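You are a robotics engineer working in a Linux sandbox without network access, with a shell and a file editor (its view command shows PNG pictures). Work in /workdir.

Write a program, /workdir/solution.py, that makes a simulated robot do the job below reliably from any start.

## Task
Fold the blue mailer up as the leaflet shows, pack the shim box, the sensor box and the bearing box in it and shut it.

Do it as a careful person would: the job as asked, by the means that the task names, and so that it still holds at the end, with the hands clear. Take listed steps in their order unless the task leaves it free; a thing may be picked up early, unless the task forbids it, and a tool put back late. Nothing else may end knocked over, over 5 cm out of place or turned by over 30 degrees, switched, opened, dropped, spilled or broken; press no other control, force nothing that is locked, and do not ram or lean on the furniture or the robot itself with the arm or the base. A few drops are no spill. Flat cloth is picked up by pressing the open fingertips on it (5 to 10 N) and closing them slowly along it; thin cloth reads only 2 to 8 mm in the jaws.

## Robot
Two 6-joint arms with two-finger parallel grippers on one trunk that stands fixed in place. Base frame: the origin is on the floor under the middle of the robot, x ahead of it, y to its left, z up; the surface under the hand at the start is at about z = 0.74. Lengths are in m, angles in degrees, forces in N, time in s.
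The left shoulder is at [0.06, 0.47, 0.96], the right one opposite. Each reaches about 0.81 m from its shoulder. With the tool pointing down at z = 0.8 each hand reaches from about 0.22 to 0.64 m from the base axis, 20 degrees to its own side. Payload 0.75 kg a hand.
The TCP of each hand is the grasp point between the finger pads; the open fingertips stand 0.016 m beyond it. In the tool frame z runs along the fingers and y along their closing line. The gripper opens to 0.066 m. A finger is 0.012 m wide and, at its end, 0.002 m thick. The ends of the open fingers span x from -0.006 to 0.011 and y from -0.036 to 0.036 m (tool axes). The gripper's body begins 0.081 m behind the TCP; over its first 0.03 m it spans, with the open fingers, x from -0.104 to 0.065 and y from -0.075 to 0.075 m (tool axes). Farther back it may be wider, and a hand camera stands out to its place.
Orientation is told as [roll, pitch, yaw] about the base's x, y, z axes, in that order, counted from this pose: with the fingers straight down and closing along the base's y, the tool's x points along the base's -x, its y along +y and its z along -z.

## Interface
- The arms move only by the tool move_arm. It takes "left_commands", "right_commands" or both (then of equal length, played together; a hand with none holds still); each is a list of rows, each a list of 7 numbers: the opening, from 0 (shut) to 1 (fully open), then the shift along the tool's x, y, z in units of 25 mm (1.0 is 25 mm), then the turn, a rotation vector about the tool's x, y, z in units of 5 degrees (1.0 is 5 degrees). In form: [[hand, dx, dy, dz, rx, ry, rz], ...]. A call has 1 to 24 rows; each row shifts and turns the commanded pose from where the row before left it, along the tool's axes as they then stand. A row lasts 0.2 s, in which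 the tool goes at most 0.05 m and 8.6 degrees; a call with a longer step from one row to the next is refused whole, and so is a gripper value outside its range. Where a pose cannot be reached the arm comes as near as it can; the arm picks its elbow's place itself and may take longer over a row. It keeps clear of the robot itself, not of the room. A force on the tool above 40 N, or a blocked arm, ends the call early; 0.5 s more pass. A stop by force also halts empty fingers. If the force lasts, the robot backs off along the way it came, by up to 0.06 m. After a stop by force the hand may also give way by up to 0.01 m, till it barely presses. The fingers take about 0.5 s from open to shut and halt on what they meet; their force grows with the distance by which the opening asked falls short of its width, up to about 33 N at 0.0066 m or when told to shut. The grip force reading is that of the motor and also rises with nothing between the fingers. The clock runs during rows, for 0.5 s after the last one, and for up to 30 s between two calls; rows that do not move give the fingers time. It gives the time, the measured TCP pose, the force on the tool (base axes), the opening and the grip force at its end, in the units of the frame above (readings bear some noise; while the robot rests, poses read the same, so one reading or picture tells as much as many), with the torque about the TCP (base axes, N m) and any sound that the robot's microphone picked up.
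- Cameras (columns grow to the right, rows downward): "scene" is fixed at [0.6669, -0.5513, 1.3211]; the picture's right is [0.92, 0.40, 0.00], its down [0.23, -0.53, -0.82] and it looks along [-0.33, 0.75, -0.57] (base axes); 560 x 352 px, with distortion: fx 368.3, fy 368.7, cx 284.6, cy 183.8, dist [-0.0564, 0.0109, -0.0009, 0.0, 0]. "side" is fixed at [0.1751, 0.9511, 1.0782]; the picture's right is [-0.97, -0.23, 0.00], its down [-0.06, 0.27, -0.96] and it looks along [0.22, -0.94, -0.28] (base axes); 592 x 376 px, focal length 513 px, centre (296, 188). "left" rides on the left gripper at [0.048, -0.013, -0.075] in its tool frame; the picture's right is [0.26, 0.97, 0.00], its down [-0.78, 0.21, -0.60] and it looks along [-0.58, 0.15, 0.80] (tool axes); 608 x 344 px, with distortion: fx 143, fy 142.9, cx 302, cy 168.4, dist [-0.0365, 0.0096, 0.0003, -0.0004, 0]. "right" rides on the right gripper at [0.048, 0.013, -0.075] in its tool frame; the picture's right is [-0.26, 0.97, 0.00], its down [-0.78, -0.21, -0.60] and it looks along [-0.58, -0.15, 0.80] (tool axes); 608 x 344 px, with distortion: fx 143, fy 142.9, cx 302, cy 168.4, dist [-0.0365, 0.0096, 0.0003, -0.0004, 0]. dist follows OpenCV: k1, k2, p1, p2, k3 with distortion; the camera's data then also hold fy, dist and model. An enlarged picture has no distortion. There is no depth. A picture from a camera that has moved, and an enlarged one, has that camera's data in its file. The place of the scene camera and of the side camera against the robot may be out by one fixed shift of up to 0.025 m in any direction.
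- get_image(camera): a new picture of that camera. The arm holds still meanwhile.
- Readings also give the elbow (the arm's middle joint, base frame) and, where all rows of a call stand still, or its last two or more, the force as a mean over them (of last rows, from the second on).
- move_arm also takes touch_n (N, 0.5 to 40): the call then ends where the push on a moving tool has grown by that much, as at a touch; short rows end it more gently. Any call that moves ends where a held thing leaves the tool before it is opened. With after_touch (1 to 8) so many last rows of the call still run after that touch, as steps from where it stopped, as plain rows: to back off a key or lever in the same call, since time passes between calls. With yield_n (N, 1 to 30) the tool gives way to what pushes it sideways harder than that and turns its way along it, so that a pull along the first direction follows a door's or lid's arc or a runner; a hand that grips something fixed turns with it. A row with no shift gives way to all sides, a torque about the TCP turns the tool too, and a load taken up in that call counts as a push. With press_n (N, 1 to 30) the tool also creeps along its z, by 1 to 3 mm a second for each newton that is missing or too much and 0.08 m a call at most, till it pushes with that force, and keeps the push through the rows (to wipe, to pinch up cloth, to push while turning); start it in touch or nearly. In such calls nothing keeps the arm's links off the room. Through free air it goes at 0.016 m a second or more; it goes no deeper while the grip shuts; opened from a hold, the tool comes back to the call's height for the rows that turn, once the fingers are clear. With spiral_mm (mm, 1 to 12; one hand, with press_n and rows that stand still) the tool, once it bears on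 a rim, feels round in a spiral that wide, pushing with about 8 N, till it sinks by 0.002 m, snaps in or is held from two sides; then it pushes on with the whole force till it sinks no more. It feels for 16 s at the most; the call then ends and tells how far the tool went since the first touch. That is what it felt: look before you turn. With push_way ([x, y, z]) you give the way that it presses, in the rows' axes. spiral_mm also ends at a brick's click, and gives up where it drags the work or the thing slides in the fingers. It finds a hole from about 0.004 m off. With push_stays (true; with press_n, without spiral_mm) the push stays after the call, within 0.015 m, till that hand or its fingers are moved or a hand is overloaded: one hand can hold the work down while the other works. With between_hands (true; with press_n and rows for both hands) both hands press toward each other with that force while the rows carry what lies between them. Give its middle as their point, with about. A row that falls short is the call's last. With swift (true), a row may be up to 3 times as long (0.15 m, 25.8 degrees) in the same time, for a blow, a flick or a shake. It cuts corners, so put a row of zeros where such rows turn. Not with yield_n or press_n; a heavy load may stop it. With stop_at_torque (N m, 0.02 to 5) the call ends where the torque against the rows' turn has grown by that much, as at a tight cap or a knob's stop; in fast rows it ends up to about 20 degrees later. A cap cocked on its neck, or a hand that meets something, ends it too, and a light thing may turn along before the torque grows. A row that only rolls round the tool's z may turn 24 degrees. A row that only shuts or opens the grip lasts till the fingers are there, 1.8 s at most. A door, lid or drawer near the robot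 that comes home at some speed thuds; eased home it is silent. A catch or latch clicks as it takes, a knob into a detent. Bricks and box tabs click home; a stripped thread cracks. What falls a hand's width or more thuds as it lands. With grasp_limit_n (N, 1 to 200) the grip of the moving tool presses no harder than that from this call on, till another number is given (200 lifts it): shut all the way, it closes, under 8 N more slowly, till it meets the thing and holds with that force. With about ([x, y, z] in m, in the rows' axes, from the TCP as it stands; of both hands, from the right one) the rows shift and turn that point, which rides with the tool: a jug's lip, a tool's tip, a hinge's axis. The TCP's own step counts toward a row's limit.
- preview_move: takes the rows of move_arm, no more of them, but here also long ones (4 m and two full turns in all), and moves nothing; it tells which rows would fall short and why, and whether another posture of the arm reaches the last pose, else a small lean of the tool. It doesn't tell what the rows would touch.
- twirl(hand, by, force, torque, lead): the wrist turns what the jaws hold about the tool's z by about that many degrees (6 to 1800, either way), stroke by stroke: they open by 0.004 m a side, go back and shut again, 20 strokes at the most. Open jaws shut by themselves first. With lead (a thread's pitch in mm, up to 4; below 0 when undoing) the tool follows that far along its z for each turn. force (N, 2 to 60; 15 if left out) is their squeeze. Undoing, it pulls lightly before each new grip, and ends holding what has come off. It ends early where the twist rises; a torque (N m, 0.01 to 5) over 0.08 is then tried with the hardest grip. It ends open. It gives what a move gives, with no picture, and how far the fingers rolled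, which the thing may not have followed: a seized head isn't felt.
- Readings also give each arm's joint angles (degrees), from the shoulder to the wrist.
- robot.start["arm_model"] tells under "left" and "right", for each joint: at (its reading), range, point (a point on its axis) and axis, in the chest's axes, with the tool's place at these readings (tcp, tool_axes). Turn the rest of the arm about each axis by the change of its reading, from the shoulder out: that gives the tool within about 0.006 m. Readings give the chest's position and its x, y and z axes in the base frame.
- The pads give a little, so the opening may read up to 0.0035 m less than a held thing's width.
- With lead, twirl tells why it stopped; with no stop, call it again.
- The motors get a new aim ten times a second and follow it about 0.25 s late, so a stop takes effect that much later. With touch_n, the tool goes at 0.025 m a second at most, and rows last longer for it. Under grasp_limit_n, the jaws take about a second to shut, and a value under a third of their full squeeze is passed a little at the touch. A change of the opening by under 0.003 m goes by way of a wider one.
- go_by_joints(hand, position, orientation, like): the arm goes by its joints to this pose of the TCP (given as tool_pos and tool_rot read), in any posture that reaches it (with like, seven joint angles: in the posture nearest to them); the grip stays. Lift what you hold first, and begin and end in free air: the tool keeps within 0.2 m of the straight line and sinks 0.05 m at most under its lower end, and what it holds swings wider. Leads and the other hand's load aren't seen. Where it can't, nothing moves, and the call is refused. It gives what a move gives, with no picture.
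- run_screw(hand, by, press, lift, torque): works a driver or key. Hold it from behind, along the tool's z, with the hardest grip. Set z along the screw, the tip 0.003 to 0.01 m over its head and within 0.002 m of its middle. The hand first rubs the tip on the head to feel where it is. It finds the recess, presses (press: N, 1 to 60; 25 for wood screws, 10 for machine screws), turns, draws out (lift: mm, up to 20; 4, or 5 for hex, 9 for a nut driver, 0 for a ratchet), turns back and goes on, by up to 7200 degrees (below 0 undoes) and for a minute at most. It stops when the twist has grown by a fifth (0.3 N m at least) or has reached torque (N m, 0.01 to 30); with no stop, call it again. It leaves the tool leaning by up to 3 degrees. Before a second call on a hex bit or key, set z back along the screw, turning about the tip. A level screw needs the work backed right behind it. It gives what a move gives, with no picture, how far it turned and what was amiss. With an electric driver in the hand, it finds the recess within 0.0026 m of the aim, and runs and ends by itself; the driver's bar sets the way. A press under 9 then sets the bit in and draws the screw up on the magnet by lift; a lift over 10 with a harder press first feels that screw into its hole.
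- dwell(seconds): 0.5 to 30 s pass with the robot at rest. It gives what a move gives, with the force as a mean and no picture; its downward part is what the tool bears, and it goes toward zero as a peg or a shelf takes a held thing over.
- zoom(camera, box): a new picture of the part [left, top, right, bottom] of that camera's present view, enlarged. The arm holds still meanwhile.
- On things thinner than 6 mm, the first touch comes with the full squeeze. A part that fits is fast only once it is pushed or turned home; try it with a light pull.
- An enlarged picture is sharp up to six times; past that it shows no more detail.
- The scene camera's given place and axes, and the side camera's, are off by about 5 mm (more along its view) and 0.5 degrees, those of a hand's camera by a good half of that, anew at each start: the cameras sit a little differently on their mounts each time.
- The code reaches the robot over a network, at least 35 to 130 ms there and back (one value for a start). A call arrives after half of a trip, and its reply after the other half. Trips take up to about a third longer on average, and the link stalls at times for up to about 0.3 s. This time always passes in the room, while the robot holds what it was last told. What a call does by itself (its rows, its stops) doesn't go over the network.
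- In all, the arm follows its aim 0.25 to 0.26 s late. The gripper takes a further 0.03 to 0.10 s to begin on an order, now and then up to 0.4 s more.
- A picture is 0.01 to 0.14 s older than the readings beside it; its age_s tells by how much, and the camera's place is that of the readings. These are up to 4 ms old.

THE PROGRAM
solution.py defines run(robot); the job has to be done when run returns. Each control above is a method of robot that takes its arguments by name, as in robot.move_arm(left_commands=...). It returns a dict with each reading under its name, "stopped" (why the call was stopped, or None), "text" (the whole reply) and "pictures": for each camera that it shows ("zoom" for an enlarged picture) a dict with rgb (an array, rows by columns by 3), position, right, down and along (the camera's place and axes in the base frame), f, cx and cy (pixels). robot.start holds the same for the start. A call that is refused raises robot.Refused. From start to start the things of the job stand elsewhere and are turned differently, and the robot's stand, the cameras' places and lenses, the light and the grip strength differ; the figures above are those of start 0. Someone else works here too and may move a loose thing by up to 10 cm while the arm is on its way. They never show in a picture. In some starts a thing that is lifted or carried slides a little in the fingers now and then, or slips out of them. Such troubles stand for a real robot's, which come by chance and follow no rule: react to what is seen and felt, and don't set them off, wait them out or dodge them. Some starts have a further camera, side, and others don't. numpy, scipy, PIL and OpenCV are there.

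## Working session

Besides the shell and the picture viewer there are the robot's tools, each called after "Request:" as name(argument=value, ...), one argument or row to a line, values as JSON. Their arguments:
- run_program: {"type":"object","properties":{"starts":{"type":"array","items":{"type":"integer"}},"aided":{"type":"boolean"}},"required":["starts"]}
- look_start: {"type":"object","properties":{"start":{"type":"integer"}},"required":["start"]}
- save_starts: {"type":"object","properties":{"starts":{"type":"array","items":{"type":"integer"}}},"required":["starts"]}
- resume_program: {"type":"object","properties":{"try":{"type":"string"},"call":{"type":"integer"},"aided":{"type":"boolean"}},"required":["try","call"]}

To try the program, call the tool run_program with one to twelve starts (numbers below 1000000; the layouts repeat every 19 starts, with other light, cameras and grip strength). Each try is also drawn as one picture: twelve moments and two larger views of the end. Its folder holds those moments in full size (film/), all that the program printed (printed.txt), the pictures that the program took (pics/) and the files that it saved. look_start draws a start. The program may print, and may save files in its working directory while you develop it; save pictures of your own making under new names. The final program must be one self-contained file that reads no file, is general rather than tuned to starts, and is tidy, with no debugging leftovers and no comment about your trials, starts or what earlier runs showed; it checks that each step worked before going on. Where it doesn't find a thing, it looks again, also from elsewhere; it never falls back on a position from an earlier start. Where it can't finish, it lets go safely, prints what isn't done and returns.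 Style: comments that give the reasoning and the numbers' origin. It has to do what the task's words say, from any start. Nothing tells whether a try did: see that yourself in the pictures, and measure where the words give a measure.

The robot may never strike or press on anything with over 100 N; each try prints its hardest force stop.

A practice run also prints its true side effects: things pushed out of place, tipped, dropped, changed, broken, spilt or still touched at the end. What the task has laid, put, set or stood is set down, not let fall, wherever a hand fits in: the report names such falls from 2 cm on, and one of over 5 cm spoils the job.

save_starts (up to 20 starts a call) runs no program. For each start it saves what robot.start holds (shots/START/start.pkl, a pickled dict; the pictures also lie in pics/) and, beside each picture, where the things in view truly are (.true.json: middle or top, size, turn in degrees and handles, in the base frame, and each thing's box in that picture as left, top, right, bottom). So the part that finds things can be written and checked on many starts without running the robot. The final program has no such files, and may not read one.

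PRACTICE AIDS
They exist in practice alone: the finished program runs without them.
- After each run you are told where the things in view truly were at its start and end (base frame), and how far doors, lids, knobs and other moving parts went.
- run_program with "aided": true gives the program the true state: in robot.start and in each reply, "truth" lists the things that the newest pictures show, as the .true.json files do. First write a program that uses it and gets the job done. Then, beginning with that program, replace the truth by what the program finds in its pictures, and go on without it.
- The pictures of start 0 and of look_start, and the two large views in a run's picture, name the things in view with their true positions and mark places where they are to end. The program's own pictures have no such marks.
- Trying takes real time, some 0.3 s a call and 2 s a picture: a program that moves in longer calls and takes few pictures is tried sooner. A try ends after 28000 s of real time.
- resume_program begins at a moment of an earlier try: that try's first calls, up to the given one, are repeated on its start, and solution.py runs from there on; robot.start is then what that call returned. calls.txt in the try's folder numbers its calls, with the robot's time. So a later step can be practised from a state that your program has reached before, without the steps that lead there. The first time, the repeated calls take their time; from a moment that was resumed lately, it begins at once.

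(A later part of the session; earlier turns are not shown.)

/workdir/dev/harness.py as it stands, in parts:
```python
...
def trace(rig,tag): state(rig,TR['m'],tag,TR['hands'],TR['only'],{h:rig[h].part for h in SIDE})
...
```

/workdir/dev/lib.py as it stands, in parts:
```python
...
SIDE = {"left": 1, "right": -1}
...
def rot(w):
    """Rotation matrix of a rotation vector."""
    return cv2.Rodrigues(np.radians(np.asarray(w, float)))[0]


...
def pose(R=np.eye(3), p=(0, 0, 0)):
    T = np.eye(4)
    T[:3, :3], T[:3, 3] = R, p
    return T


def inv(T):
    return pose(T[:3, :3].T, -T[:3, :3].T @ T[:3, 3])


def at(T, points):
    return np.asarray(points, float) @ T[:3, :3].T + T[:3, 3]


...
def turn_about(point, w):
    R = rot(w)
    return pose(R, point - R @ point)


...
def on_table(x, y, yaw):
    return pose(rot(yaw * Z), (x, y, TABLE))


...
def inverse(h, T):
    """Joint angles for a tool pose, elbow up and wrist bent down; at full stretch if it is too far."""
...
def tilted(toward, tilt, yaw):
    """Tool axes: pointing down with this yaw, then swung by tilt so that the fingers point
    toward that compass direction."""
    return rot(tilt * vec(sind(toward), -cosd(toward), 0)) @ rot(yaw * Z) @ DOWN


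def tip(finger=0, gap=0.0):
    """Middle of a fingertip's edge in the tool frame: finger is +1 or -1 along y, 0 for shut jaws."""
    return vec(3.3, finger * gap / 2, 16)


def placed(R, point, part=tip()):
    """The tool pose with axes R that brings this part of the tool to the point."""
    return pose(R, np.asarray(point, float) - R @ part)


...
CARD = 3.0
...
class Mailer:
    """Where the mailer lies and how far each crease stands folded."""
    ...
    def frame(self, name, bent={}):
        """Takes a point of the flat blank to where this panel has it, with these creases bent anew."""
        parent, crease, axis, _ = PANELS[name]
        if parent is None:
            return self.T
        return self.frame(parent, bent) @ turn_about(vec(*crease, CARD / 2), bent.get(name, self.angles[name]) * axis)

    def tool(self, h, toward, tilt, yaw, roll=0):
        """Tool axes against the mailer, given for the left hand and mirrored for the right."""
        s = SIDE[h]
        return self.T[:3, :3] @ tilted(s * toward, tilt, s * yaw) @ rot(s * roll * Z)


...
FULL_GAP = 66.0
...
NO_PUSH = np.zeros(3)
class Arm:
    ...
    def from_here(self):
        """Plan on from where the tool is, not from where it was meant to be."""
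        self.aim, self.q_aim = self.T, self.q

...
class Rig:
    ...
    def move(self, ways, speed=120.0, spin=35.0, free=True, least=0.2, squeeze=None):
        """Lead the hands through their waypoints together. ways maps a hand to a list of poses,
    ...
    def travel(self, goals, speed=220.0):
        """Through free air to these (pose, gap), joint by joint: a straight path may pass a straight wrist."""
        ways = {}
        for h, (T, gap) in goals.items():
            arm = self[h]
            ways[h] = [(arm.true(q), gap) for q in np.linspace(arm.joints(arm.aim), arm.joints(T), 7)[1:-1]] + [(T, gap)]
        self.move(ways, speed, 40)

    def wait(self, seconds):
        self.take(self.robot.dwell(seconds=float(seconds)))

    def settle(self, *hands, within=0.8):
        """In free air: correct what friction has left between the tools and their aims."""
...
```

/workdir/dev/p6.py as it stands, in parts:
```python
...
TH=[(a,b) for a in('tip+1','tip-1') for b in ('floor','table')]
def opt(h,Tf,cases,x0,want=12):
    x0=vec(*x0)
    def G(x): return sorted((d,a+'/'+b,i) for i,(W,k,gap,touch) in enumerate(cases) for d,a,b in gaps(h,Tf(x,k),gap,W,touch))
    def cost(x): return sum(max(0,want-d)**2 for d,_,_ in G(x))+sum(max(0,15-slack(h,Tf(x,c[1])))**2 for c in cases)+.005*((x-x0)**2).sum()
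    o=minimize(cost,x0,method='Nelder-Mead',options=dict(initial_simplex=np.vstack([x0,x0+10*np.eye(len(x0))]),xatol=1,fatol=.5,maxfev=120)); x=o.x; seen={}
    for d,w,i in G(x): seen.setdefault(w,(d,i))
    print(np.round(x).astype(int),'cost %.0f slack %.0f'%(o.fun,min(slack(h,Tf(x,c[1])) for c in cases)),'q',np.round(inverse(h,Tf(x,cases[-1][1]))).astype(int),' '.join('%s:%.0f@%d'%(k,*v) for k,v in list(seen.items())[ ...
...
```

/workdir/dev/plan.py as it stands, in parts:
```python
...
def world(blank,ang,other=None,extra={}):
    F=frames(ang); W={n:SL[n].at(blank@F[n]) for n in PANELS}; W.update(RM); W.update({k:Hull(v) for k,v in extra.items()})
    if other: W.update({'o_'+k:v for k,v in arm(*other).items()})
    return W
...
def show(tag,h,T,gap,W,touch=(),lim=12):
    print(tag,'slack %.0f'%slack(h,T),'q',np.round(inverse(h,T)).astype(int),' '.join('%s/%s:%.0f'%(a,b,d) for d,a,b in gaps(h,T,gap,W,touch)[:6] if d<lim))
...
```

```bash
cd /workdir; cat dev/harness.py; cat build.sh out.sh
```

```text
# ================= development only =================
import pickle, os, sys, time
np.set_printoptions(precision=1,suppress=True,linewidth=200)
class Spy:
    def __init__(s,robot,n=0):
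        s.robot=robot; s.start=robot.start; s.Refused=robot.Refused; s.n=n; s.log=[]; s.last=robot.start; s.rig=None; s.tag=''
    def __getattr__(s,name):
        f=getattr(s.robot,name)
        def call(**k):
            r=f(**k); s.n+=1
            if 'clock' in r: s.last=r
            elif 'truth' in r: s.last=dict(s.last,truth=r['truth'])
            e=dict(n=s.n,name=name,k=k,r=dict(r),tag=s.tag)
            if s.rig: e['arms']={h:dict(a.__dict__) for h,a in s.rig.arms.items()}; e['scene_fix']=s.rig.scene_fix; e['fix']=getattr(s.rig,'fix',np.eye(4))
            s.log.append(e)
            for line in r.get('text','').split('\n'):
                if 'clock' in r and not line.startswith(('left_','right_','chest','clock')) and 'joints allow' not in line: say('   [%d] TEXT'%s.n,line[:300])
            return r
        return call
_out=None
def say(*a):
    global _out
    if _out is None: _out=open('out.txt','w')
    print(*a,file=_out,flush=True)
SHORT={'front wall':'F','back wall':'B','lid':'lid','tuck flap':'tuck'}
for _s in ('left','right'):
    for _k,_v in (('front ear','fe'),('back ear','be'),('outer wall','out'),('wall top','top'),('inner wall','in'),('lid wing','wing')): SHORT[_s+' '+_k]=_s[0].upper()+_v
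def truth(rig,only=None):
    tr={t['name']:t for t in rig.robot.last.get('truth',[])}; o=[]
    if 'blue mailer' in tr: m=tr['blue mailer']; o.append('M(%d,%d,%d y%d t%s)'%(*(1000*np.array(m['centre'])-[0,0,741]),wrap(m['yaw']+90),m['tilt']))
    for k,v in SHORT.items():
        t=tr.get('blue mailer '+k)
        if t and (only is None and abs(t['now'])>0.6 or only and v in only.split()): o.append('%s=%d'%(v,round(t['now'])))
    return ' '.join(o)
def snap(rig,centre,cam='scene',w=200,name=''):
    P=View(rig.robot.start0[cam]); px=P.project(np.array(centre,float)); d=at(inv(P.T),centre)[2]; r=P.f[0]*w/d
    b=np.clip([px[0]-r,px[1]-.63*r,px[0]+r,px[1]+.63*r],0,np.r_[P.size,P.size])
    t=rig.robot.tag; rig.robot.tag='snap '+name; v=rig.look(cam,b); rig.robot.tag=t; return v
def checkpoint(name,rig,**state):
    d={k:v for k,v in rig.__dict__.items() if k!='robot'}
    pickle.dump(dict(n=rig.robot.n,arms={h:a.__dict__ for h,a in rig.arms.items()},rig={k:v for k,v in d.items() if k!='arms'},state=state,start0=rig.robot.start0),open('ck_%s.pkl'%name,'wb'))
    say('CHECKPOINT',name,'call',rig.robot.n,'t=%.0f'%rig.robot.last.get('clock',0))
def begin(robot,ck=None):
    spy=Spy(robot)
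    if ck is None:
        rig=Rig(spy); spy.start0={k:v for k,v in robot.start['pictures'].items()}; state={}
    else:
        c=pickle.load(open(ck,'rb')); rig=Rig.__new__(Rig); rig.__dict__.update(c['rig']); rig.robot=spy; rig.arms={}
        for h,d in c['arms'].items(): a=Arm.__new__(Arm); a.part=tip(); a.__dict__.update(d); rig.arms[h]=a
        spy.n=c['n']; spy.start0=c['start0']; state=c['state']
    spy.rig=rig
    return rig,state
def run(robot):
    rig,state=begin(robot,CK)
    try: experiment(rig,**state)
    except Exception:
        import traceback; say(traceback.format_exc()[-1200:])
    pickle.dump(rig.robot.log,open('log.pkl','wb'))
def now(rig,short):
    n='blue mailer '+{v:k for k,v in SHORT.items()}[short]
    t={t['name']:t for t in rig.robot.last['truth']}.get(n); return t['now'] if t else np.nan
PIV={'back wall':(56.5,0),'front wall':(-56.5,0),'lid':(129.5,0),'tuck flap':(239.3,0)}
for _h,_s in SIDE.items():
    for _k,_v in (('front ear',(-93.8,90)),('back ear',(93.8,90)),('outer wall',(0,93.2)),('wall top',(0,166.2)),('inner wall',(0,173.1)),('lid wing',(182.9,82.2))): PIV[_h+' '+_k]=(_v[0],_v[1]*_s)
def true_mailer(reply,angles=None):
    tr={t['name']:t for t in reply['truth']}; m=tr['blue mailer']; M=Mailer(np.eye(4))
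    if angles: M.angles.update(angles)
    seen={k:tr['blue mailer '+k] for k in PIV if 'blue mailer '+k in tr}
    for k,t in seen.items(): M.angles[k]=t['now']
    def known(k): return k=='floor' or k in seen and known(PANELS[k][0])
    A=[vec(0,0,1)]+[at(M.frame(PANELS[k][0]),(*PIV[k],1.5)) for k in seen if known(PANELS[k][0])]
    Bp=[m['centre']]+[t['pivot'] for k,t in seen.items() if known(PANELS[k][0])]; A=np.array(A); Bp=1000*np.array(Bp)
    f=lambda x:np.r_[(at(on_table(*x),A)-Bp)[:,:2].ravel(),wrap(x[2]-m['yaw']-90)]
    M.T=on_table(*least_squares(f,[*Bp[0,:2],m['yaw']+90]).x); M.seen=list(seen); return M
def true_place(rig): return true_mailer(rig.robot.last).T
def cheat(rig,m):
    t=true_mailer(rig.robot.last,m.angles); m.T=rig.fix@t.T; m.angles=t.angles
def state(rig,m,tag,hands='lr',only=None,parts={}):
    s=tag+' t%.0f'%rig.robot.last['clock']; I=inv(rig.fix@true_place(rig)) if any(t['name']=='blue mailer' for t in rig.robot.last.get('truth',[])) else inv(m.T)
    for h in SIDE:
        if h[0] in hands:
            a=rig[h]; p=parts.get(h,tip()); s+=' %s%s e%s'%(h[0],np.round(at(I@a.T,p)).astype(int),np.round(at(I@a.aim,p)-at(I@a.T,p)).astype(int))
    say(' '.join(s.split()).replace('[ ','['),truth(rig,only))
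def views(rig,name,cams=('scene','left','right')):
    t=rig.robot.tag; rig.robot.tag='view '+name
    for c in cams: rig.look(c)
    rig.robot.tag=t
def preview(rig,ways):
    k={}
    for h,Ts in ways.items():
        c=rig[h].command; rows=[]
        for T in Ts:
            q=rig[h].joints(T); T=forward(h,q+rig[h].lead(q)); rows.append([1.0]+(apart(c,T)/vec(25,25,25,5,5,5)).tolist()); c=T
        k[h+'_commands']=rows
    return rig.robot.preview_move(**k)
TR=dict(m=None,hands='lr',only=None)
def trace(rig,tag): state(rig,TR['m'],tag,TR['hands'],TR['only'],{h:rig[h].part for h in SIDE})
def revive(d):
    m=Mailer(np.eye(4)); m.__dict__.update(d); TR['m']=m; return m
#!/bin/bash
# usage: build.sh dev/experiment.py [checkpoint path]
cd /workdir; cat src/*.py dev/harness.py $1 > solution.py
if [ -n "$2" ]; then echo "CK='/workdir/$2'" >> solution.py; python3 -c "import pickle;print('resume at call',pickle.load(open('$2','rb'))['n'])"; else echo "CK=None" >> solution.py; fi
cat src/*.py > dev/lib.py; python3 -m py_compile solution.py
python3 dev/dry.py
#!/bin/bash
cd /workdir; d=$(ls -d runs/* | tail -1); cat $d/out.txt; python3 dev/show.py $d ${@:-3}; date +%H:%M
```

```bash
cd /workdir; cat dev/x16.py dev/x17.py dev/x19.py; cat dev/plan.py dev/p6.py
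```

```text
def catch(rig,h,edge,hinge,lean,down,inward,angle,turn):
    arm=rig[h]; clear=2.5
    R = max((edge[:3, :3] @ rot(lean * Y) @ rot(yaw * Z) @ DOWN for yaw in (90, -90)), key=lambda R: -abs(inverse(h, placed(R, edge[:3, 3]))[5]))
    finger = np.sign(R[:, 1] @ edge[:3, 0]); out=edge[:3,0]
    def to(z): return placed(R, at(edge, (clear, 0, z)), tip(finger, FULL_GAP))
    rig.travel({h:(to(35),66)}); rig.move({h:[to(8)]},60); rig.settle(h,within=1.5)
    rig.move({h:[to(-1.5)]},15,free=False)
    arm.from_here(); T=arm.T; shut=66-18; arm.part=tip(finger,shut); arm.drag=np.zeros(6)
    rig.move({h:[(T,66,-down*Z),(T,shut,-down*Z-inward*out),T,T,T]},free=False,squeeze=200)
    p=at(T,arm.part); way=[]
    for a in np.linspace(0,angle,9)[1:]:
        D=turn_about(hinge[0],a*hinge[1]); way.append((D@T if turn else placed(T[:3,:3],at(D,p),arm.part),shut,-inward*out*(1 if not turn else max(0,1-a/6))))
    rig.move({h:way},20,10,free=False)
    arm.from_here(); arm.part,arm.push=tip(),NO_PUSH
    rig.move({h:[(arm.aim,66),pose(p=15*Z+8*out)@arm.aim]},60,free=False,least=.4)
def experiment(rig,m):
    m=revive(m)
    for h in SIDE:
        o=OTHER[h]; s=SIDE[h]; N=h[0].upper()
        hold_floor(rig,m,o,(0,-30*s),(-70,22,-20),20)
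        for kind,lean,down,inward in (('end',5,4,3),('side',5,4,3),('end',5,4,5),('side',5,4,1.5),('end',12,6,4),('side',12,6,4),('end',5,2,2),('side',5,2,2)):
            cheat(rig,m); n=rig.robot.n; hinge=(at(m.T,(0,93.2*s,1.5)),s*m.T[:3,0])
            if kind=='end': catch(rig,h,m.T@pose(rot(90*s*Z),(0,245*s,0)),hinge,lean,down,inward,12,True)
            else: catch(rig,h,m.T@pose(rot(180*Z),(-58,155*s,0)),hinge,lean,down,inward,16,False)
            out=[]
            for e in rig.robot.log:
                if e['n']>n and 'clock' in e['r']:
                    class O: pass
                    r=O(); r.robot=O(); r.robot.last=e['r']; out.append(' '.join(x.split('=')[1] for x in truth(r,'%sout %stop %sin'%(N,N,N)).split() if '=' in x))
            say(h,kind,lean,down,inward,rig.robot.n,' | '.join(out[-3:]),truth(rig,'x'))
        rig.let_up(o); rig.travel({k:(parked(k),0) for k in SIDE})
def first_pass(rig,m,W,spot,lean):
    h='left'; end=np.sign(PANELS[W][1][0])
    rig.travel({h:(placed(m.tool(h,-90,10,0),at(m.T,(92*end,170,130))),66)})
    for attempt in range(4):
        ok=lift_edge(rig,h,m.T@pose(rot(90*Z),(92*end,142.5,0)),52.5,None,24,5,5.5); trace(rig,'lifted %d'%ok); cheat(rig,m)
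        if ok: break
    else: raise GiveUp('lift')
    fork_under(rig,m,W,spot,lean); trace(rig,'in')
    lean_on(rig,h,[fork(m,W,t) for t in (12,25,40,52,64,76,82)]); rig.wait(8); trace(rig,'up')
    fork_out(rig,m,W,84)
    drag(rig,m,'right',on_table(400,5,0)[:3,3]-m.T[:3,3]); rig.let_up('right'); cheat(rig,m); trace(rig,'free')
def experiment(rig,m):
    m=revive(m); h='left'
    rig.travel({'right':(placed(m.tool('right',-45,24,-178),at(m.T,(-20,-150,140))),0)})
    first_pass(rig,m,'front wall',(15,-40),(-45,24,-178))
    checkpoint('f50',rig,m=m.__dict__)
    rig.travel({'right':(placed(m.tool('right',-90,30,-130),at(m.T,(10,-130,90))),0)})
    overbend(rig,m,'front wall',(28,-81),(-90,49,-88),149); cheat(rig,m); trace(rig,'free')
    checkpoint('f90',rig,m=m.__dict__)
    snap(rig,at(m.T,(0,0,70)),'scene',260)
def experiment(rig,m):
    m=revive(m)
    for h in SIDE:
        o=OTHER[h]; s=SIDE[h]; N=h[0].upper(); TR['only']='F B %sfe %sbe'%(N,N); TR['hands']=h[0]
        rig.travel({o:(placed(m.tool(o,0,16,-180),at(m.T,(-15,-10*s,120))),0)})
        T=placed(m.tool(o,0,16,-180),at(m.T,(0,-10*s,4.5))); rig.move({o:[pose(p=m.T[:3,:3]@vec(-4,0,40))@T]}); rig.hold({o:T},14); cheat(rig,m)
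        if s>0: drag(rig,m,o,on_table(405,0,0)[:3,3]-m.T[:3,3])
        rig[o].from_here(); rig.move({o:[(rig[o].aim,0,-22*Z)]},free=False); cheat(rig,m)
        p=at(rig[o].aim,tip())
        for lean in np.arange(18,36,2):
            rig.move({o:[placed(m.tool(o,0,lean,-180),p)]},free=False); state(rig,m,'lean %d true %.1f F=%.1f'%(lean,np.degrees(np.arccos(-rig[o].T[2,2])),now(rig,'F')),o[0],'x')
            if now(rig,'F')<m.angles['front wall']-1: break
        rig.move({o:[placed(m.tool(o,0,lean-2,-180),p)]},free=False)
        for W in ('front wall',):
            fold_ear(rig,m,h,W); cheat(rig,m); trace(rig,'done')
        rig.travel({h:(beside(m,h),0)})
        rig.move({o:[placed(m.tool(o,0,14,-180),p)]},free=False)
        rig.let_up(o,by=10); rig.move({o:[placed(m.tool(o,0,14,-180),at(m.T,(-22,-10*s,120)))]}); rig.travel({o:(beside(m,o),0)}); cheat(rig,m); TR['only']='F B Lfe Lbe Rfe Rbe lid'; trace(rig,'side')
        checkpoint('ears_'+h,rig,m=m.__dict__)
# offline clearance planning with signed (SAT) distances
from model import *
import lib
from scipy.optimize import minimize
class Hull:
    def __init__(s,P,N=None,E=None):
        s.P=P
        if N is None:
            H=ConvexHull(P); N=uniq(H.equations[:,:3]); E=[]
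            for i,nb in enumerate(H.neighbors):
                for k,j in enumerate(nb):
                    if j>i and H.equations[i,:3]@H.equations[j,:3]<.999:
                        a,b=np.delete(H.simplices[i],k); E.append(unit(P[a]-P[b]))
            E=uniq(np.array(E))
        s.N,s.E=N,E; s.lo,s.hi=P.min(0),P.max(0)
    def at(s,T): return Hull(at(T,s.P),s.N@T[:3,:3].T,s.E@T[:3,:3].T)
def uniq(V):
    o=[]
    for v in V:
        if all(abs(v@w)<.995 for w in o): o.append(v)
    return np.array(o)
def sd(A,B,lim=25):
    d=np.maximum(A.lo-B.hi,B.lo-A.hi).max()
    if d>lim: return d
    C=np.cross(A.E[:,None],B.E[None]).reshape(-1,3); n=np.linalg.norm(C,axis=1); C=C[n>.05]/n[n>.05,None]
    N=np.vstack([A.N,B.N,C]); a=A.P@N.T; b=B.P@N.T
    return max(d,np.maximum(a.min(0)-b.max(0),b.min(0)-a.max(0)).max())
_H={}
def hand(h,gap):
    k=(h,round(gap))
    if k not in _H:
        P=hand_parts(h,gap); D={n:Hull(p) for n,p in P.items() if 'finger' not in n}
        for s in (1,-1):
            a,b,c=box((-1.4,8),(0,2.4),(16,)),box((-33,25),(4.5,25),(-46,)),box((-25,17),(6,32),(-78,)); m=a+(b-a)*.25
            f=lambda p:Hull((p+(0,gap/2,0))*(1,s,1))
            D['tip%+d'%s]=f(np.vstack([a,m])); D['f%+d'%s]=f(np.vstack([m,b,c]))
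        _H[k]=D
    return _H[k]
FORE_H=Hull(box((-28,28),(-28,28),(0,320)))
def arm(h,T,gap):
    D={k:v.at(T) for k,v in hand(h,gap).items()}
    e,w,_=links(h,inverse(h,T)); u=unit(w-e); a=unit(np.cross(u,Z))
    D['fore']=FORE_H.at(pose(np.array([a,np.cross(u,a),u]).T,e)); return D
SL={n:Hull(slab(n)) for n in PANELS}; RM={k:Hull(v) for k,v in ROOM.items()}
def world(blank,ang,other=None,extra={}):
    F=frames(ang); W={n:SL[n].at(blank@F[n]) for n in PANELS}; W.update(RM); W.update({k:Hull(v) for k,v in extra.items()})
    if other: W.update({'o_'+k:v for k,v in arm(*other).items()})
    return W
def gaps(h,T,gap,W,touch=()):
    """touch: (part, thing) pairs allowed to touch; distances of such fingers count threefold"""
    out=[]
    for a,A in arm(h,T,gap).items():
        for b,Bp in W.items():
            if (a,b) in touch: continue
            d=sd(A,Bp)
            if ('tip'+a[1:],b) in touch: d=3*d+4
            if d<25: out.append((d,a,b))
    return sorted(out)
def show(tag,h,T,gap,W,touch=(),lim=12):
    print(tag,'slack %.0f'%slack(h,T),'q',np.round(inverse(h,T)).astype(int),' '.join('%s/%s:%.0f'%(a,b,d) for d,a,b in gaps(h,T,gap,W,touch)[:6] if d<lim))
def tool(blank,h,toward,tilt,yaw,roll=0):
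    s=SIDE[h]; return blank[:3,:3]@tilted(s*toward,tilt,s*yaw)@rot(s*roll*Z)
def best(tag,h,blank,point,part,gap,Ws,touch,x0,want=14,stay=.01):
    Ws=Ws if isinstance(Ws,list) else [Ws]; x0=vec(*x0)
    T=lambda x:placed(tool(blank,h,*x),point,part)
    def cost(x):
        return sum(max(0,want-d)**2 for W in Ws for d,_,_ in gaps(h,T(x),gap,W,touch))+max(0,15-slack(h,T(x)))**2+stay*((x-x0)**2).sum()
    x=minimize(cost,x0,method='Nelder-Mead',options=dict(initial_simplex=np.vstack([x0,x0+10*np.eye(3)]),xatol=1,fatol=.5,maxfev=150)).x
    for W in Ws: show('%s %s'%(tag,np.round(x).astype(int)),h,T(x),gap,W,touch)
    return T(x)
from plan import *
blank=on_table(410,0,0)
base=dict(F=86,B=85,lid=-9,Lbe=-6,Rbe=-8,Lfe=-8,Rfe=-8)
TH=[(a,b) for a in('tip+1','tip-1') for b in ('floor','table')]
def opt(h,Tf,cases,x0,want=12):
    x0=vec(*x0)
    def G(x): return sorted((d,a+'/'+b,i) for i,(W,k,gap,touch) in enumerate(cases) for d,a,b in gaps(h,Tf(x,k),gap,W,touch))
    def cost(x): return sum(max(0,want-d)**2 for d,_,_ in G(x))+sum(max(0,15-slack(h,Tf(x,c[1])))**2 for c in cases)+.005*((x-x0)**2).sum()
    o=minimize(cost,x0,method='Nelder-Mead',options=dict(initial_simplex=np.vstack([x0,x0+10*np.eye(len(x0))]),xatol=1,fatol=.5,maxfev=120)); x=o.x; seen={}
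    for d,w,i in G(x): seen.setdefault(w,(d,i))
    print(np.round(x).astype(int),'cost %.0f slack %.0f'%(o.fun,min(slack(h,Tf(x,c[1])) for c in cases)),'q',np.round(inverse(h,Tf(x,cases[-1][1]))).astype(int),' '.join('%s:%.0f@%d'%(k,*v) for k,v in list(seen.items())[:5] if v[0]<14)); return x
if __name__=='__main__':
  print('holder')
  Ws=[world(blank,dict(base,F=f,B=b,Rfe=e,Rbe=e)) for f,b,e in ((92,92,95),(80,83,-8))]
  for p in ((0,-10),(10,-10),(-10,-10)):
    for x0 in ((-45,24,-178),(-70,22,-20),(-30,15,-90),(-80,25,-120)):
        print(p,end=' '); opt('right',lambda x,k:placed(tool(blank,'right',*x),at(blank,(*p,4.5))),[(W,0,0,TH) for W in Ws],x0,18)
  for wall,ear,end in (('B','Lbe',1),('F','Lfe',-1)):
    for roll in (90,-90):
      f=-1*end*int(np.sign(roll))  # inner finger
      cases=[]; r=42
      for al,gap in ((-8,66),(30,66),(60,66),(90,66),(120,66),(145,32),(168,14)):
        ang=dict(base,**{ear:al,wall:88}); W=world(blank,ang); Fr=blank@frames(ang)[ear]
        touch=[('tip%+d'%f,ear),('tip%+d'%-f,wall),('tip%+d'%-f,ear)]+([('f%+d'%f,ear)] if al<70 else [])+([('f%+d'%k,b) for k in(1,-1) for b in (ear,wall)]+[('tip%+d'%f,wall)] if al>140 else [])
        cases.append((W,(at(Fr,(end*(56.5+r),90+(36 if al>50 else 46),0 if al>50 else -8)),gap),gap,touch))
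      print(ear,roll,end=' '); opt('left',lambda x,k:placed(tool(blank,'left',x[0],x[1],x[0]+90,x[2]),k[0],tip(f,k[1])),cases,(-90,62,roll))
```

```bash
cd /workdir; cat dev/model.py; cat src/b_camera.py
```

```text
import sys,pickle,itertools,glob,json; sys.path.insert(0,'/workdir/dev'); from lib import *
from scipy.spatial import ConvexHull
np.set_printoptions(precision=1,suppress=True,linewidth=200)
def box(x,y,z): return np.array(list(itertools.product(x,y,z)),float)
def hand_parts(h,gap):
    P={}
    for s in (1,-1):
        f=np.vstack([box((-1.4,8),(0,2.4),(16,)),box((-33,25),(4.5,25),(-46,)),box((-25,17),(6,32),(-78,))])
        P['finger%+d'%s]=(f+(0,gap/2,0))*(1,s,1)
    P['rail']=box((-33,22),(-80,80),(-78,-110))
    P['camera']=box((22,66),-12.7*SIDE[h]+vec(-11,11),(-68,-98))
    P['motor']=box((-30,22),(-23,23),(-110,-215))
    P['bracket']=np.vstack([box((-104,),(-23,23),(-81,-112)),box((-30,),(-23,23),(-120,-150))])
    return P
def draw_hull(im,view,P,col,k=1):
    px=view.project(P)*k+(k-1)/2
    cv2.polylines(im,[np.int32(px[ConvexHull(px).vertices]*16)],True,col,1,cv2.LINE_AA,4)
def draw_line(im,view,a,b,col,k=1):
    P=np.linspace(a,b,30); P=P[at(inv(view.T),P)[:,2]>50]
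    if len(P)>1: cv2.polylines(im,[np.int32((view.project(P)*k+(k-1)/2)*16)],False,col,1,cv2.LINE_AA,4)
def bright(rgb,k=1,g=.6): return cv2.resize(((rgb[...,::-1]/255.)**g*255).astype(np.uint8),None,fx=k,fy=k,interpolation=cv2.INTER_CUBIC)
def start(n): return pickle.load(open('/workdir/shots/%d/start.pkl'%n,'rb'))
def true_things(n):
    T={}
    for f in glob.glob('/workdir/shots/%d/pics/*.true.json'%n):
        for t in json.load(open(f))['things']: T[t['name']]=t
    return T
def true_blank(n):
    m=true_things(n)['blue mailer']; return on_table(1000*m['centre'][0],1000*m['centre'][1],m['yaw']+90)

def _sym(p): return p+[(x,-y) for x,y in p[::-1]]
PANELS={'floor':(None,None,None,_sym([(-56.5,93.2),(56.5,93.2)])),
 'F':('floor',(-56.5,0),Y,_sym([(-129.5,90),(-56.5,90)])),
 'B':('floor',(56.5,0),-Y,_sym([(56.5,90),(129.5,90)])),
 'lid':('B',(129.5,0),-Y,_sym([(129.5,82.5),(239.3,82.5)])),
 'tuck':('lid',(239.3,0),-Y,_sym([(239.3,77.7),(283.5,77.7),(299,71.3),(305.5,55.7)]))}
for _n,_s in (('L',1),('R',-1)):
    _m=lambda p:[(x,_s*y) for x,y in p][::_s]
    _ear=[(60,90),(60,138),(64.5,142.5),(111.5,142.5),(125.5,117),(127,90)]
    PANELS[_n+'be']=('B',(0,90*_s),_s*X,_m(_ear)); PANELS[_n+'fe']=('F',(0,90*_s),_s*X,_m([(-x,y) for x,y in _ear[::-1]]))
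    PANELS[_n+'wing']=('lid',(0,82.2*_s),_s*X,_m([(131.5,82.5),(137.6,104),(148.8,120),(178.5,146.2),(210.5,146.2),(232,82.5)]))
    PANELS[_n+'out']=('floor',(0,93.2*_s),_s*X,_m([(-58,93.2),(-58,166.2),(58,166.2),(58,93.2)]))
    PANELS[_n+'top']=(_n+'out',(0,166.2*_s),_s*X,_m([(-53.7,166.2),(-53.7,173.1),(53.7,173.1),(53.7,166.2)]))
    PANELS[_n+'in']=(_n+'top',(0,173.1*_s),_s*X,_m([(-53.7,173.1),(-51,245),(51,245),(53.7,173.1)]))
def frames(ang):
    T={'floor':np.eye(4)}
    for n,(par,p,ax,_) in PANELS.items():
        if par: T[n]=T[par]@turn_about(vec(*p,1.5),ang.get(n,0)*ax)
    return T
def slab(n): p=np.array(PANELS[n][3],float); return np.vstack([np.c_[p,np.full(len(p),z)] for z in (0,3)])
def gjk(A,B):
    """distance between convex hulls (Frank-Wolfe / Gilbert); 0 if they meet"""
    from scipy.optimize import nnls
    M=np.vstack([np.c_[A.T,-B.T],np.r_[np.ones(len(A)),np.zeros(len(B))]*1e4,np.r_[np.zeros(len(A)),np.ones(len(B))]*1e4])
    return nnls(M,vec(0,0,0,1e4,1e4),maxiter=2000)[1]
def arm_parts(h,T,gap):
    P={k:at(T,v) for k,v in hand_parts(h,gap).items()}
    e,w,_=links(h,inverse(h,T)); u=unit(w-e); a=unit(np.cross(u,Z)); b=np.cross(u,a)
    P['forearm']=np.array([c+28*(i*a+j*b) for c in (e,w+20*u) for i in (1,-1) for j in (1,-1)])
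    return P
ROOM={'table':box((0,900),(-700,700),(700,740)),'plate':box((-200,172),(-620,620),(783,835)),
      'leaflet':np.vstack([box((640,800),(-250,320),(740,)),box((760,),(-250,320),(1020,))])}
def clear(h,T,gap,blank,ang,other=None,skip=(),lim=12):
    """list of (distance, hand part, thing) below lim"""
    H=arm_parts(h,T,gap); O=dict(ROOM); F=frames(ang)
    O.update({n:at(blank@F[n],slab(n)) for n in PANELS})
    if other is not None: O.update({'o_'+k:v for k,v in arm_parts(*other).items()})
    out=[]
    for a,A in H.items():
        for b,Bp in O.items():
            if b in skip or (a,b) in skip: continue
            if (np.maximum(A.min(0)-Bp.max(0),Bp.min(0)-A.max(0))>lim).any(): continue
            c=A.mean(0); d=gjk(A-c,Bp-c)
            if d<lim: out.append((round(d,1),a,b))
    return sorted(out)
def report(tag,h,T,gap,blank,ang,other=None,skip=(),lim=8):
    print(tag,'slack %.0f'%slack(h,T),'q',np.round(inverse(h,T)).astype(int),' '.join('%s/%s:%.0f'%(a.replace('finger','f'),b,d) for d,a,b in clear(h,T,gap,blank,ang,other,skip,lim)))
def sketch(items,blank,ang,dirs=((200,25),(90,0),(180,0),(180,89)),size=380,span=520,centre=(0,0,70)):
    """painter's-algorithm orthographic views; items = [(h,T,gap)]"""
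    S=[(at(blank@frames(ang)[n],slab(n)),(230,160,90)) for n in PANELS]
    for it in items:
        if isinstance(it,np.ndarray): S.append((it,(80,200,80))); continue
        h,T,gap=it; S+=[(v,(90,90,200) if h=='left' else (90,170,170)) for v in arm_parts(h,T,gap).values()]
    S.append((ROOM['plate'].clip((100,-300,0),(999,300,999)),(120,120,120)))
    ims=[]; c=at(blank,centre)
    for az,el in dirs:
        w=blank[:3,:3]@vec(cosd(az)*cosd(el),sind(az)*cosd(el),sind(el)); r=unit(np.cross(Z,w)); u=np.cross(w,r); k=size/span
        im=np.full((size,size,3),255,np.uint8); zb=np.full((size,size),-1e9); gx,gy=np.meshgrid(np.arange(size),np.arange(size))
        for P,col in S:
            if col==(120,120,120) and w[0]<-.3 and el<60: continue
            Q=np.c_[(P-c)@r*k+size/2,size/2-(P-c)@u*k,(P-c)@w*k]; hull=ConvexHull(Q)
            for s,eq in zip(hull.simplices,hull.equations):
                if eq[2]<1e-3: continue
                m=np.zeros((size,size),np.uint8); cv2.fillConvexPoly(m,np.int32(np.round(Q[s,:2])),1); m=m>0
                d=np.clip(-(eq[0]*gx+eq[1]*gy+eq[3])/eq[2],Q[s,2].min(),Q[s,2].max()); m&=d>zb; zb[m]=d[m]
                im[m]=np.clip(np.array(col)*(0.65+0.3*eq[2]-0.2*eq[1]+.15*eq[0]),0,255)
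        if el==0: cv2.line(im,(0,int(size/2+centre[2]*k)),(size,int(size/2+centre[2]*k)),(0,0,0),1)
        ims.append(im)
    return np.hstack(ims)

# ---------------------------------------------------------------- cameras

def mount(h):
    """The hand camera's nominal pose in the tool frame (mean of the camera data against the tool pose)."""
    along = unit((-0.577, 0.1528 * SIDE[h], 0.8024))
    right = unit(np.cross(along, Z))
    right *= np.sign(right[1])
    return pose(np.array([right, np.cross(along, right), along]).T, (48, -12.7 * SIDE[h], -74.5))


class View:
    """A picture with its lens and the camera's pose T (x right, y down, z along the view)."""

    def __init__(self, picture):
        self.rgb = np.asarray(picture["rgb"])
        self.f = vec(picture["f"], picture.get("fy", picture["f"]))
        self.centre = vec(picture["cx"], picture["cy"])
        self.dist = np.asarray(picture.get("dist", np.zeros(5)), float)
        axes = np.array([picture["right"], picture["down"], picture["along"]], float).T
        self.T = pose(rot(rotvec(axes)), 1000 * np.asarray(picture["position"], float))
        self.size = vec(*self.rgb.shape[1::-1])

    def project(self, points, T=None):
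        d = at(inv(self.T if T is None else T), points)
        x, y = [d[..., k] / np.maximum(d[..., 2], 1) for k in (0, 1)]
        k1, k2, p1, p2, k3 = self.dist
        r = np.minimum(x * x + y * y, 9)
        bent = np.stack([x * k + 2 * p1 * x * y + p2 * (r + 2 * x * x),
                         y * k + p1 * (r + 2 * y * y) + 2 * p2 * x * y], -1)
        return self.centre + self.f * bent

    def within(self, px, margin=3):
        return ((px > margin) & (px < self.size - 1 - margin)).all(-1)

    def sample(self, px):
        """Red, green and blue at these pixels."""
        return [map_coordinates(self.rgb[..., c], [px[..., 1], px[..., 0]], np.float32, order=1, mode="nearest")
                for c in range(3)]

    def across(self, points, tangents, outward, T=None):
        """Pixels of points on edges, with the edges' outward normals in the picture."""
        px = self.project(points, T)
        d = self.project(points + 0.1 * tangents, T) - px
        n = np.c_[-d[:, 1], d[:, 0]] / (np.linalg.norm(d, axis=1)[:, None] + 1e-12)
        out = self.project(points + 0.1 * outward, T) - px
        return px, n * np.sign((out * n).sum(1))[:, None]

    def from_above(self, grid):
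        """The colours that the picture shows at a grid of points; black where they are out of view."""
        px = self.project(grid).astype(np.float32)
        px[at(inv(self.T), grid)[..., 2] < 20] = -9
        return cv2.remap(self.rgb, px[..., 0], px[..., 1], cv2.INTER_LINEAR).astype(np.float32)


def steepest(level, allowed, steps, reach, least):
    """Offset of the strongest rise along each profile, to a fraction of a pixel, and whether there is one."""
    rise = np.zeros_like(level)
    rise[:, 2:-2] = level[:, 4:] - level[:, :-4]
    score = np.where(allowed, rise, 0) * np.exp(-0.8 * (steps / reach) ** 2)
    rows = np.arange(len(level))[:, None]
    best = np.clip(score.argmax(1), 4, len(steps) - 5)[:, None]
    near = best + np.arange(-3, 4)
    weight = np.maximum(rise[rows, near] - 0.4 * rise[rows, best], 0)
    return (weight * steps[near]).sum(1) / (weight.sum(1) + 1e-9), score[rows, best][:, 0] > least


def refine(errors, x, spread, scale, rounds=4):
    """Robust Gauss-Newton fit of x (prior: zero, give or take spread); returns x and its information."""
    for _ in range(rounds):
        r = errors(x)
        J = np.array([(errors(x + 1e-3 * e) - r) / 1e-3 for e in np.eye(len(x))]).T
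        weight = (1 + (r / scale) ** 2) ** -1.5 / (2 * scale) ** 2
        info = J.T @ (J * weight[:, None]) + np.diag(spread ** -2.0)
        x = x - np.linalg.solve(info, J.T @ (weight * r) + x / spread ** 2)
    return x, info


# Corners of the +y fingertip when shut, triangulated from hand pictures at several openings:
# the two ends of the chisel edge, the outer corner, and points up the outer and the far inner edge.
FINGER = np.array([[8, 0.1, 16], [-1.4, 0, 15.7], [8.1, 2.4, 16], [15.7, 17.1, -20], [-14.1, 3.5, -20]])


def finger_edges(gap):
    rows = [np.array([FINGER[a] + t * (FINGER[b] - FINGER[a]) + Y * gap / 2, unit(FINGER[b] - FINGER[a]), out])
            * (1, side, 1)
            for side in (1, -1)
            for a, b, count, out in ((0, 1, 4, (0, -1, 1)), (2, 3, 10, (1, 1, 1)), (1, 4, 10, (-1, -1, 1)))
            for t in (np.arange(count) + 0.7) / (count + 0.4)]
    return np.array(rows).transpose(1, 0, 2)


def find_mount(h, views, gap):
    """The camera's true pose in the tool frame, from the outline of the open black fingers."""
    points, tangents, outward = finger_edges(gap)
    x = np.zeros(6)
    for reach in (10, 6, 3, 2):
        found = []
        for view in views:
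            px, n = view.across(points, tangents, outward, mount(h) @ nudge(x))
            steps = np.arange(-reach - 3, reach + 3.1, 0.5)
            level = np.max(view.sample(px[:, None] + steps[:, None] * n[:, None]), axis=0)
            allowed = np.zeros(level.shape, bool)
            allowed[:, 6:-6] = (level[:, :-12] < 0.6 * level[:, 12:]) & (level[:, 12:] > 80)
            offset, ok = steepest(level, allowed, steps, 2 * reach, 15)
            found.append((points[ok], (px + offset[:, None] * n)[ok], n[ok]))
        P, seen, n = map(np.concatenate, zip(*found))
        x, _ = refine(lambda x: ((views[0].project(P, mount(h) @ nudge(x)) - seen) * n).sum(1),
                      x, vec(3, 3, 5, 0.2, 0.2, 0.2), max(0.4, reach / 4))
    return mount(h) @ nudge(x)
```

```bash
cd /workdir; cat > src/h_sides.py <<'EOF'


# ---------------------------------------------------------------- the double side walls

def catch(rig, mailer, h, angle=24):
    """Raise the flat side flap by its end. The outer fingertip lands on the table just beyond the cut
    edge, closes on it and rises with it by friction; the flap is kept up till it has taken a set."""
    arm, s, shut = rig[h], SIDE[h], FULL_GAP - 18
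    R, out = mailer.tool(h, -90, 12, -180), s * mailer.T[:3, 1]
    finger = np.sign(R[:, 1] @ out)

    def to(z):
        return placed(R, at(mailer.T, (0, s * 247.5, z)), tip(finger, FULL_GAP))
    rig.travel({h: (to(35), FULL_GAP)})
    rig.move({h: [to(8)]}, 60)
    rig.settle(h, within=1.5)
    rig.move({h: [to(-1.5)]}, 15, free=False)
    arm.from_here()
    T, arm.part, arm.drag = arm.T, tip(finger, shut), np.zeros(6)
    rig.move({h: [(T, FULL_GAP, -6 * Z), (T, shut, -6 * Z - 4 * out), T, T, T]}, free=False, squeeze=200)
    hinge = at(mailer.T, (0, s * 93.2, CARD / 2))
    way = []
    for a in np.linspace(0, angle, 13)[1:]:
        turn = turn_about(hinge, s * a * mailer.T[:3, 0])
        way.append((placed(rot(s * min(a, 8 - a / 3) * mailer.T[:3, 0]) @ T[:3, :3], at(turn @ T, arm.part), arm.part),
                    shut, -4 * out * max(0.25, 1 - a / 8)))
    rig.move({h: way}, 25, 10, free=False)
    trace(rig, "caught")
    rig.wait(4)
    trace(rig, "held")
    arm.from_here()
    arm.part, arm.push = tip(), NO_PUSH
    rig.move({h: [(pose(p=12 * out - 15 * Z) @ arm.aim, FULL_GAP), pose(p=30 * out + 15 * Z) @ arm.aim]}, 60, free=False, least=0.4)


def roller(mailer, h, wall, curl, r, tilt=None, gap=None, drop=20):
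    """Pose, opening and pushing part of the hand that rolls the side flap. Its inner finger is on the
    inner wall, r from that one's crease, with the outer wall at the angle wall and the two upper
    creases bent by curl in all. Without tilt and gap, the other finger is on the outer wall, drop
    below its top."""
    s = SIDE[h]
    bent = {h + " outer wall": wall, h + " wall top": curl / 2, h + " inner wall": curl / 2}
    inner = at(mailer.frame(h + " inner wall", bent), (0, s * (173.1 + r), 0))
    if tilt is None:
        chord = (inner - at(mailer.frame(h + " outer wall", bent), (0, s * (166.2 - drop), 0))) @ mailer.T[:3, :3]
        tilt, gap = np.degrees(np.arctan2(chord[2], -s * chord[1])), min(np.linalg.norm(chord), FULL_GAP)
    # The hand leans 12 degrees away from the lid, to keep its camera off the wing.
    R = mailer.T[:3, :3] @ rot(-s * tilt * X) @ tilted(0, 12, 180)
    part = tip(s, gap)
    return placed(R, inner, part), gap, part
EOF
cat > dev/p8.py <<'EOF'
from p6 import *
m=Mailer(on_table(402,0,0)); blank=m.T
base=dict(F=88,B=88,lid=-6,Lbe=98,Rbe=98,Lfe=98,Rfe=98)
path=[(4,8,62,56,0),(21,20,60,58,10),(32,30,58,60,50),(42,42,54,62,66),(52,56,50,62,66),(62,70,48,None,None,22),(75,80,48,None,None,24),(88,90,48,None,None,28),(90,110,48,None,None,38),(90,130,48,None,None,44),(90,150,48,None,None,48),(90,170,48,None,None,48),(90,180,48,None,None,48)]
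h='left'; Ws=[]
for p in path:
    T,gap,part=roller(m,h,*p); ang=dict(base,Lout=p[0],Ltop=p[1]/2,Lin=p[1]/2); W=world(blank,ang)
    tilt=np.degrees(np.arctan2(-T[1,2],-T[2,2]))
    show('%s t%.0f g%.0f in%s out%s'%(p[:3],tilt,gap,np.round(at(inv(blank)@T,part))[1:],np.round(at(inv(blank)@T,part*(1,-1,1)))[1:]),h,T,gap,W,[(a,b) for a in ('tip+1','tip-1') for b in ('Lout','Lin','Ltop')]+[('f+1','Lin'),('f-1','Lout')],lim=8)
    if p[0]>70: Ws.append(world(blank,dict(ang,Rout=90,Rtop=90,Rin=90),(h,T,gap)))
for p in ((0,-40),(-10,-40),(0,-25)):
  for x0 in ((-50,22,-180),(-60,25,-120)):
    print(p,end=' '); opt('right',lambda x,k:placed(tool(blank,'right',*x),at(blank,(*p,4.5))),[(W,0,0,TH) for W in Ws[::2]],x0,20)
EOF
cat src/*.py > dev/lib.py; cd dev; time python3 p8.py
```

```text
(4, 8, 62) t56 g0 in[234.  19.] out[234.  19.] slack 34 q [ 12  36 129 106  52  99] rail/table:-0
(21, 20, 60) t58 g10 in[214.  69.] out[219.  61.] slack 42 q [ 14  28 130 104  51 107] 
(32, 30, 58) t60 g50 in[188.  96.] out[213.  52.] slack 42 q [ 16  28 130 106  52 108] 
(42, 42, 54) t62 g66 in[158. 110.] out[189.  52.] slack 41 q [ 21  29 128 111  52 108] 
(52, 56, 50) t62 g66 in[125. 114.] out[156.  56.] slack 41 q [ 26  29 125 114  49 110] 
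(62, 70, 48) t70 g66 in[ 96. 109.] out[118.  47.] slack 34 q [ 29  36 122 123  57 105] 
(75, 80, 48) t51 g66 in[ 66. 100.] out[107.  48.] slack 23 q [ 37  29 117 109  31 123] 
(88, 90, 48) t34 g64 in[43. 83.] out[96. 46.] slack -4 q [ 44  29 107  54  18 179] 
(90, 110, 48) t27 g59 in[42. 63.] out[95. 37.] slack 12 q [  46   32  102   27   20 -154] 
(90, 130, 48) t21 g49 in[49. 48.] out[95. 30.] slack 17 q [  48   33   99   11   25 -139] 
(90, 150, 48) t15 g35 in[61. 35.] out[95. 27.] slack 22 q [  49   35   96    1   30 -130] 
(90, 170, 48) t5 g18 in[77. 28.] out[95. 27.] slack 32 q [  51   38   90   -9   41 -122] f+1/Lbe:3 f+1/Lfe:4 tip+1/Lbe:4 tip+1/Lfe:5
(90, 180, 48) t-0 g10 in[85. 26.] out[95. 26.] slack 30 q [  52   40   86  -13   47 -120] tip+1/Lfe:-3 f+1/Lfe:-2 f+1/Lbe:-0 tip+1/Lbe:0
(0, -40) [   2    8 -180] cost 3119 slack 20 q [  54   50   69   -8   56 -122] rail/o_rail:-13@3 rail/o_f+1:1@1 rail/Lin:3@0 camera/lid:10@0 f-1/F:13@0
(0, -40) [   3    8 -180] cost 3149 slack 20 q [  54   50   69   -8   57 -121] rail/o_rail:-12@3 rail/o_f+1:1@1 rail/Lin:3@0 camera/lid:10@0 f+1/F:13@0
(-10, -40) [ -27    1 -180] cost 4099 slack 18 q [  53   52   66    0   62 -127] rail/o_rail:-18@3 rail/o_f+1:3@1 rail/Lin:4@0 camera/lid:8@0 f+1/F:10@0
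(-10, -40) [  -7    2 -180] cost 4088 slack 19 q [  53   51   67   -2   60 -126] rail/o_rail:-17@3 rail/o_f+1:2@1 rail/Lin:4@0 f+1/F:9@0 f-1/F:9@0
(0, -25) [ -32    8 -182] cost 5261 slack 19 q [  54   51   68   -3   54 -126] rail/o_rail:-19@3 rail/o_f+1:-5@1 rail/Lin:-5@0 camera/lid:6@0 f-1/F:13@0
(0, -25) [ -30    8 -182] cost 5285 slack 19 q [  54   51   68   -4   54 -126] rail/o_rail:-19@3 rail/o_f+1:-6@1 rail/Lin:-6@0 camera/lid:7@0 f-1/F:13@0
real	0m5.663s
user	0m5.629s
sys	0m0.093s
```

```bash
cd /workdir/dev; cat > p9.py <<'EOF'
from p6 import *
h='left'
for x0,y0,hd in ((402,0,0),(402,-60,0),(360,-60,0),(440,-40,0),(402,0,15),(402,0,-15)):
  m=Mailer(on_table(x0,y0,hd))
  for lam in (0,12):
   for t in (15,25,35):
    o=[]
    for p in ((40,42),(52,56),(62,70),(75,80),(88,90),(90,120)):
        T,gap,part=roller(m,h,*p,45,t,66); R=m.T[:3,:3]@rot(-t*X)@tilted(0,lam,180); T=placed(R,at(T,part),part); q=inverse(h,T); o.append('%d/%d'%(q[4],q[5]%360-360))
    print(x0,y0,hd,'lam',lam,'t',t,' '.join(o))
EOF
python3 p9.py
```

```text
402 0 0 lam 0 t 15 46/-158 48/-152 49/-148 50/-145 49/-143 46/-144
402 0 0 lam 0 t 25 41/-175 42/-168 42/-164 41/-160 40/-158 37/-161
402 0 0 lam 0 t 35 40/-196 39/-189 38/-184 37/-181 35/-180 33/-185
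402 0 0 lam 12 t 15 30/-147 33/-141 35/-136 36/-132 35/-130 32/-130
402 0 0 lam 12 t 25 23/-174 25/-163 25/-156 25/-150 24/-147 20/-151
402 0 0 lam 12 t 35 24/-209 23/-198 21/-191 19/-186 18/-185 16/-197
402 -60 0 lam 0 t 15 48/-149 51/-144 53/-141 55/-138 55/-136 52/-137
402 -60 0 lam 0 t 25 41/-165 43/-158 43/-154 44/-150 43/-148 40/-150
402 -60 0 lam 0 t 35 37/-186 38/-179 37/-174 37/-170 36/-167 33/-172
402 -60 0 lam 12 t 15 33/-137 37/-132 40/-129 41/-126 42/-124 38/-123
402 -60 0 lam 12 t 25 24/-158 26/-149 28/-143 28/-138 28/-135 25/-136
402 -60 0 lam 12 t 35 21/-195 20/-182 20/-173 19/-167 18/-163 16/-172
360 -60 0 lam 0 t 15 44/-146 47/-141 49/-138 50/-135 50/-133 47/-134
360 -60 0 lam 0 t 25 36/-164 38/-157 39/-152 39/-148 38/-146 35/-149
360 -60 0 lam 0 t 35 33/-189 33/-180 32/-175 32/-171 30/-169 28/-175
360 -60 0 lam 12 t 15 30/-131 34/-126 37/-123 38/-120 39/-118 35/-118
360 -60 0 lam 12 t 25 19/-154 22/-143 24/-137 25/-132 24/-128 21/-130
360 -60 0 lam 12 t 35 17/-202 16/-185 15/-175 15/-167 13/-164 11/-177
440 -40 0 lam 0 t 15 51/-154 55/-149 56/-145 58/-142 58/-140 55/-141
440 -40 0 lam 0 t 25 45/-168 47/-162 47/-158 47/-154 47/-152 44/-154
440 -40 0 lam 0 t 35 42/-187 42/-180 42/-175 41/-172 40/-169 38/-173
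440 -40 0 lam 12 t 15 35/-144 39/-139 41/-135 43/-132 43/-130 40/-130
440 -40 0 lam 12 t 25 27/-165 30/-156 30/-150 31/-145 31/-142 27/-144
440 -40 0 lam 12 t 35 25/-195 25/-184 24/-177 23/-171 22/-168 20/-175
402 0 15 lam 0 t 15 37/-135 41/-130 42/-127 43/-124 43/-122 40/-123
402 0 15 lam 0 t 25 27/-156 29/-148 30/-142 31/-139 30/-137 26/-140
402 0 15 lam 0 t 35 24/-193 23/-180 23/-174 22/-169 21/-168 19/-177
402 0 15 lam 12 t 15 27/-110 32/-108 34/-106 35/-104 36/-102 32/-101
402 0 15 lam 12 t 25 13/-127 17/-118 19/-112 20/-109 20/-106 16/-105
402 0 15 lam 12 t 35 8/-223 6/-188 6/-165 5/-148 5/-140 2/-192
402 0 -15 lam 0 t 15 57/-174 59/-169 59/-165 58/-162 57/-160 54/-161
402 0 -15 lam 0 t 25 55/-186 56/-181 55/-177 54/-174 52/-172 49/-175
402 0 -15 lam 0 t 35 56/-198 55/-194 54/-191 52/-188 50/-187 47/-190
402 0 -15 lam 12 t 15 39/-173 41/-167 41/-162 41/-158 39/-155 36/-156
402 0 -15 lam 12 t 25 38/-191 38/-184 37/-179 35/-175 33/-173 30/-176
402 0 -15 lam 12 t 35 40/-208 39/-202 37/-198 35/-196 32/-195 30/-201
```

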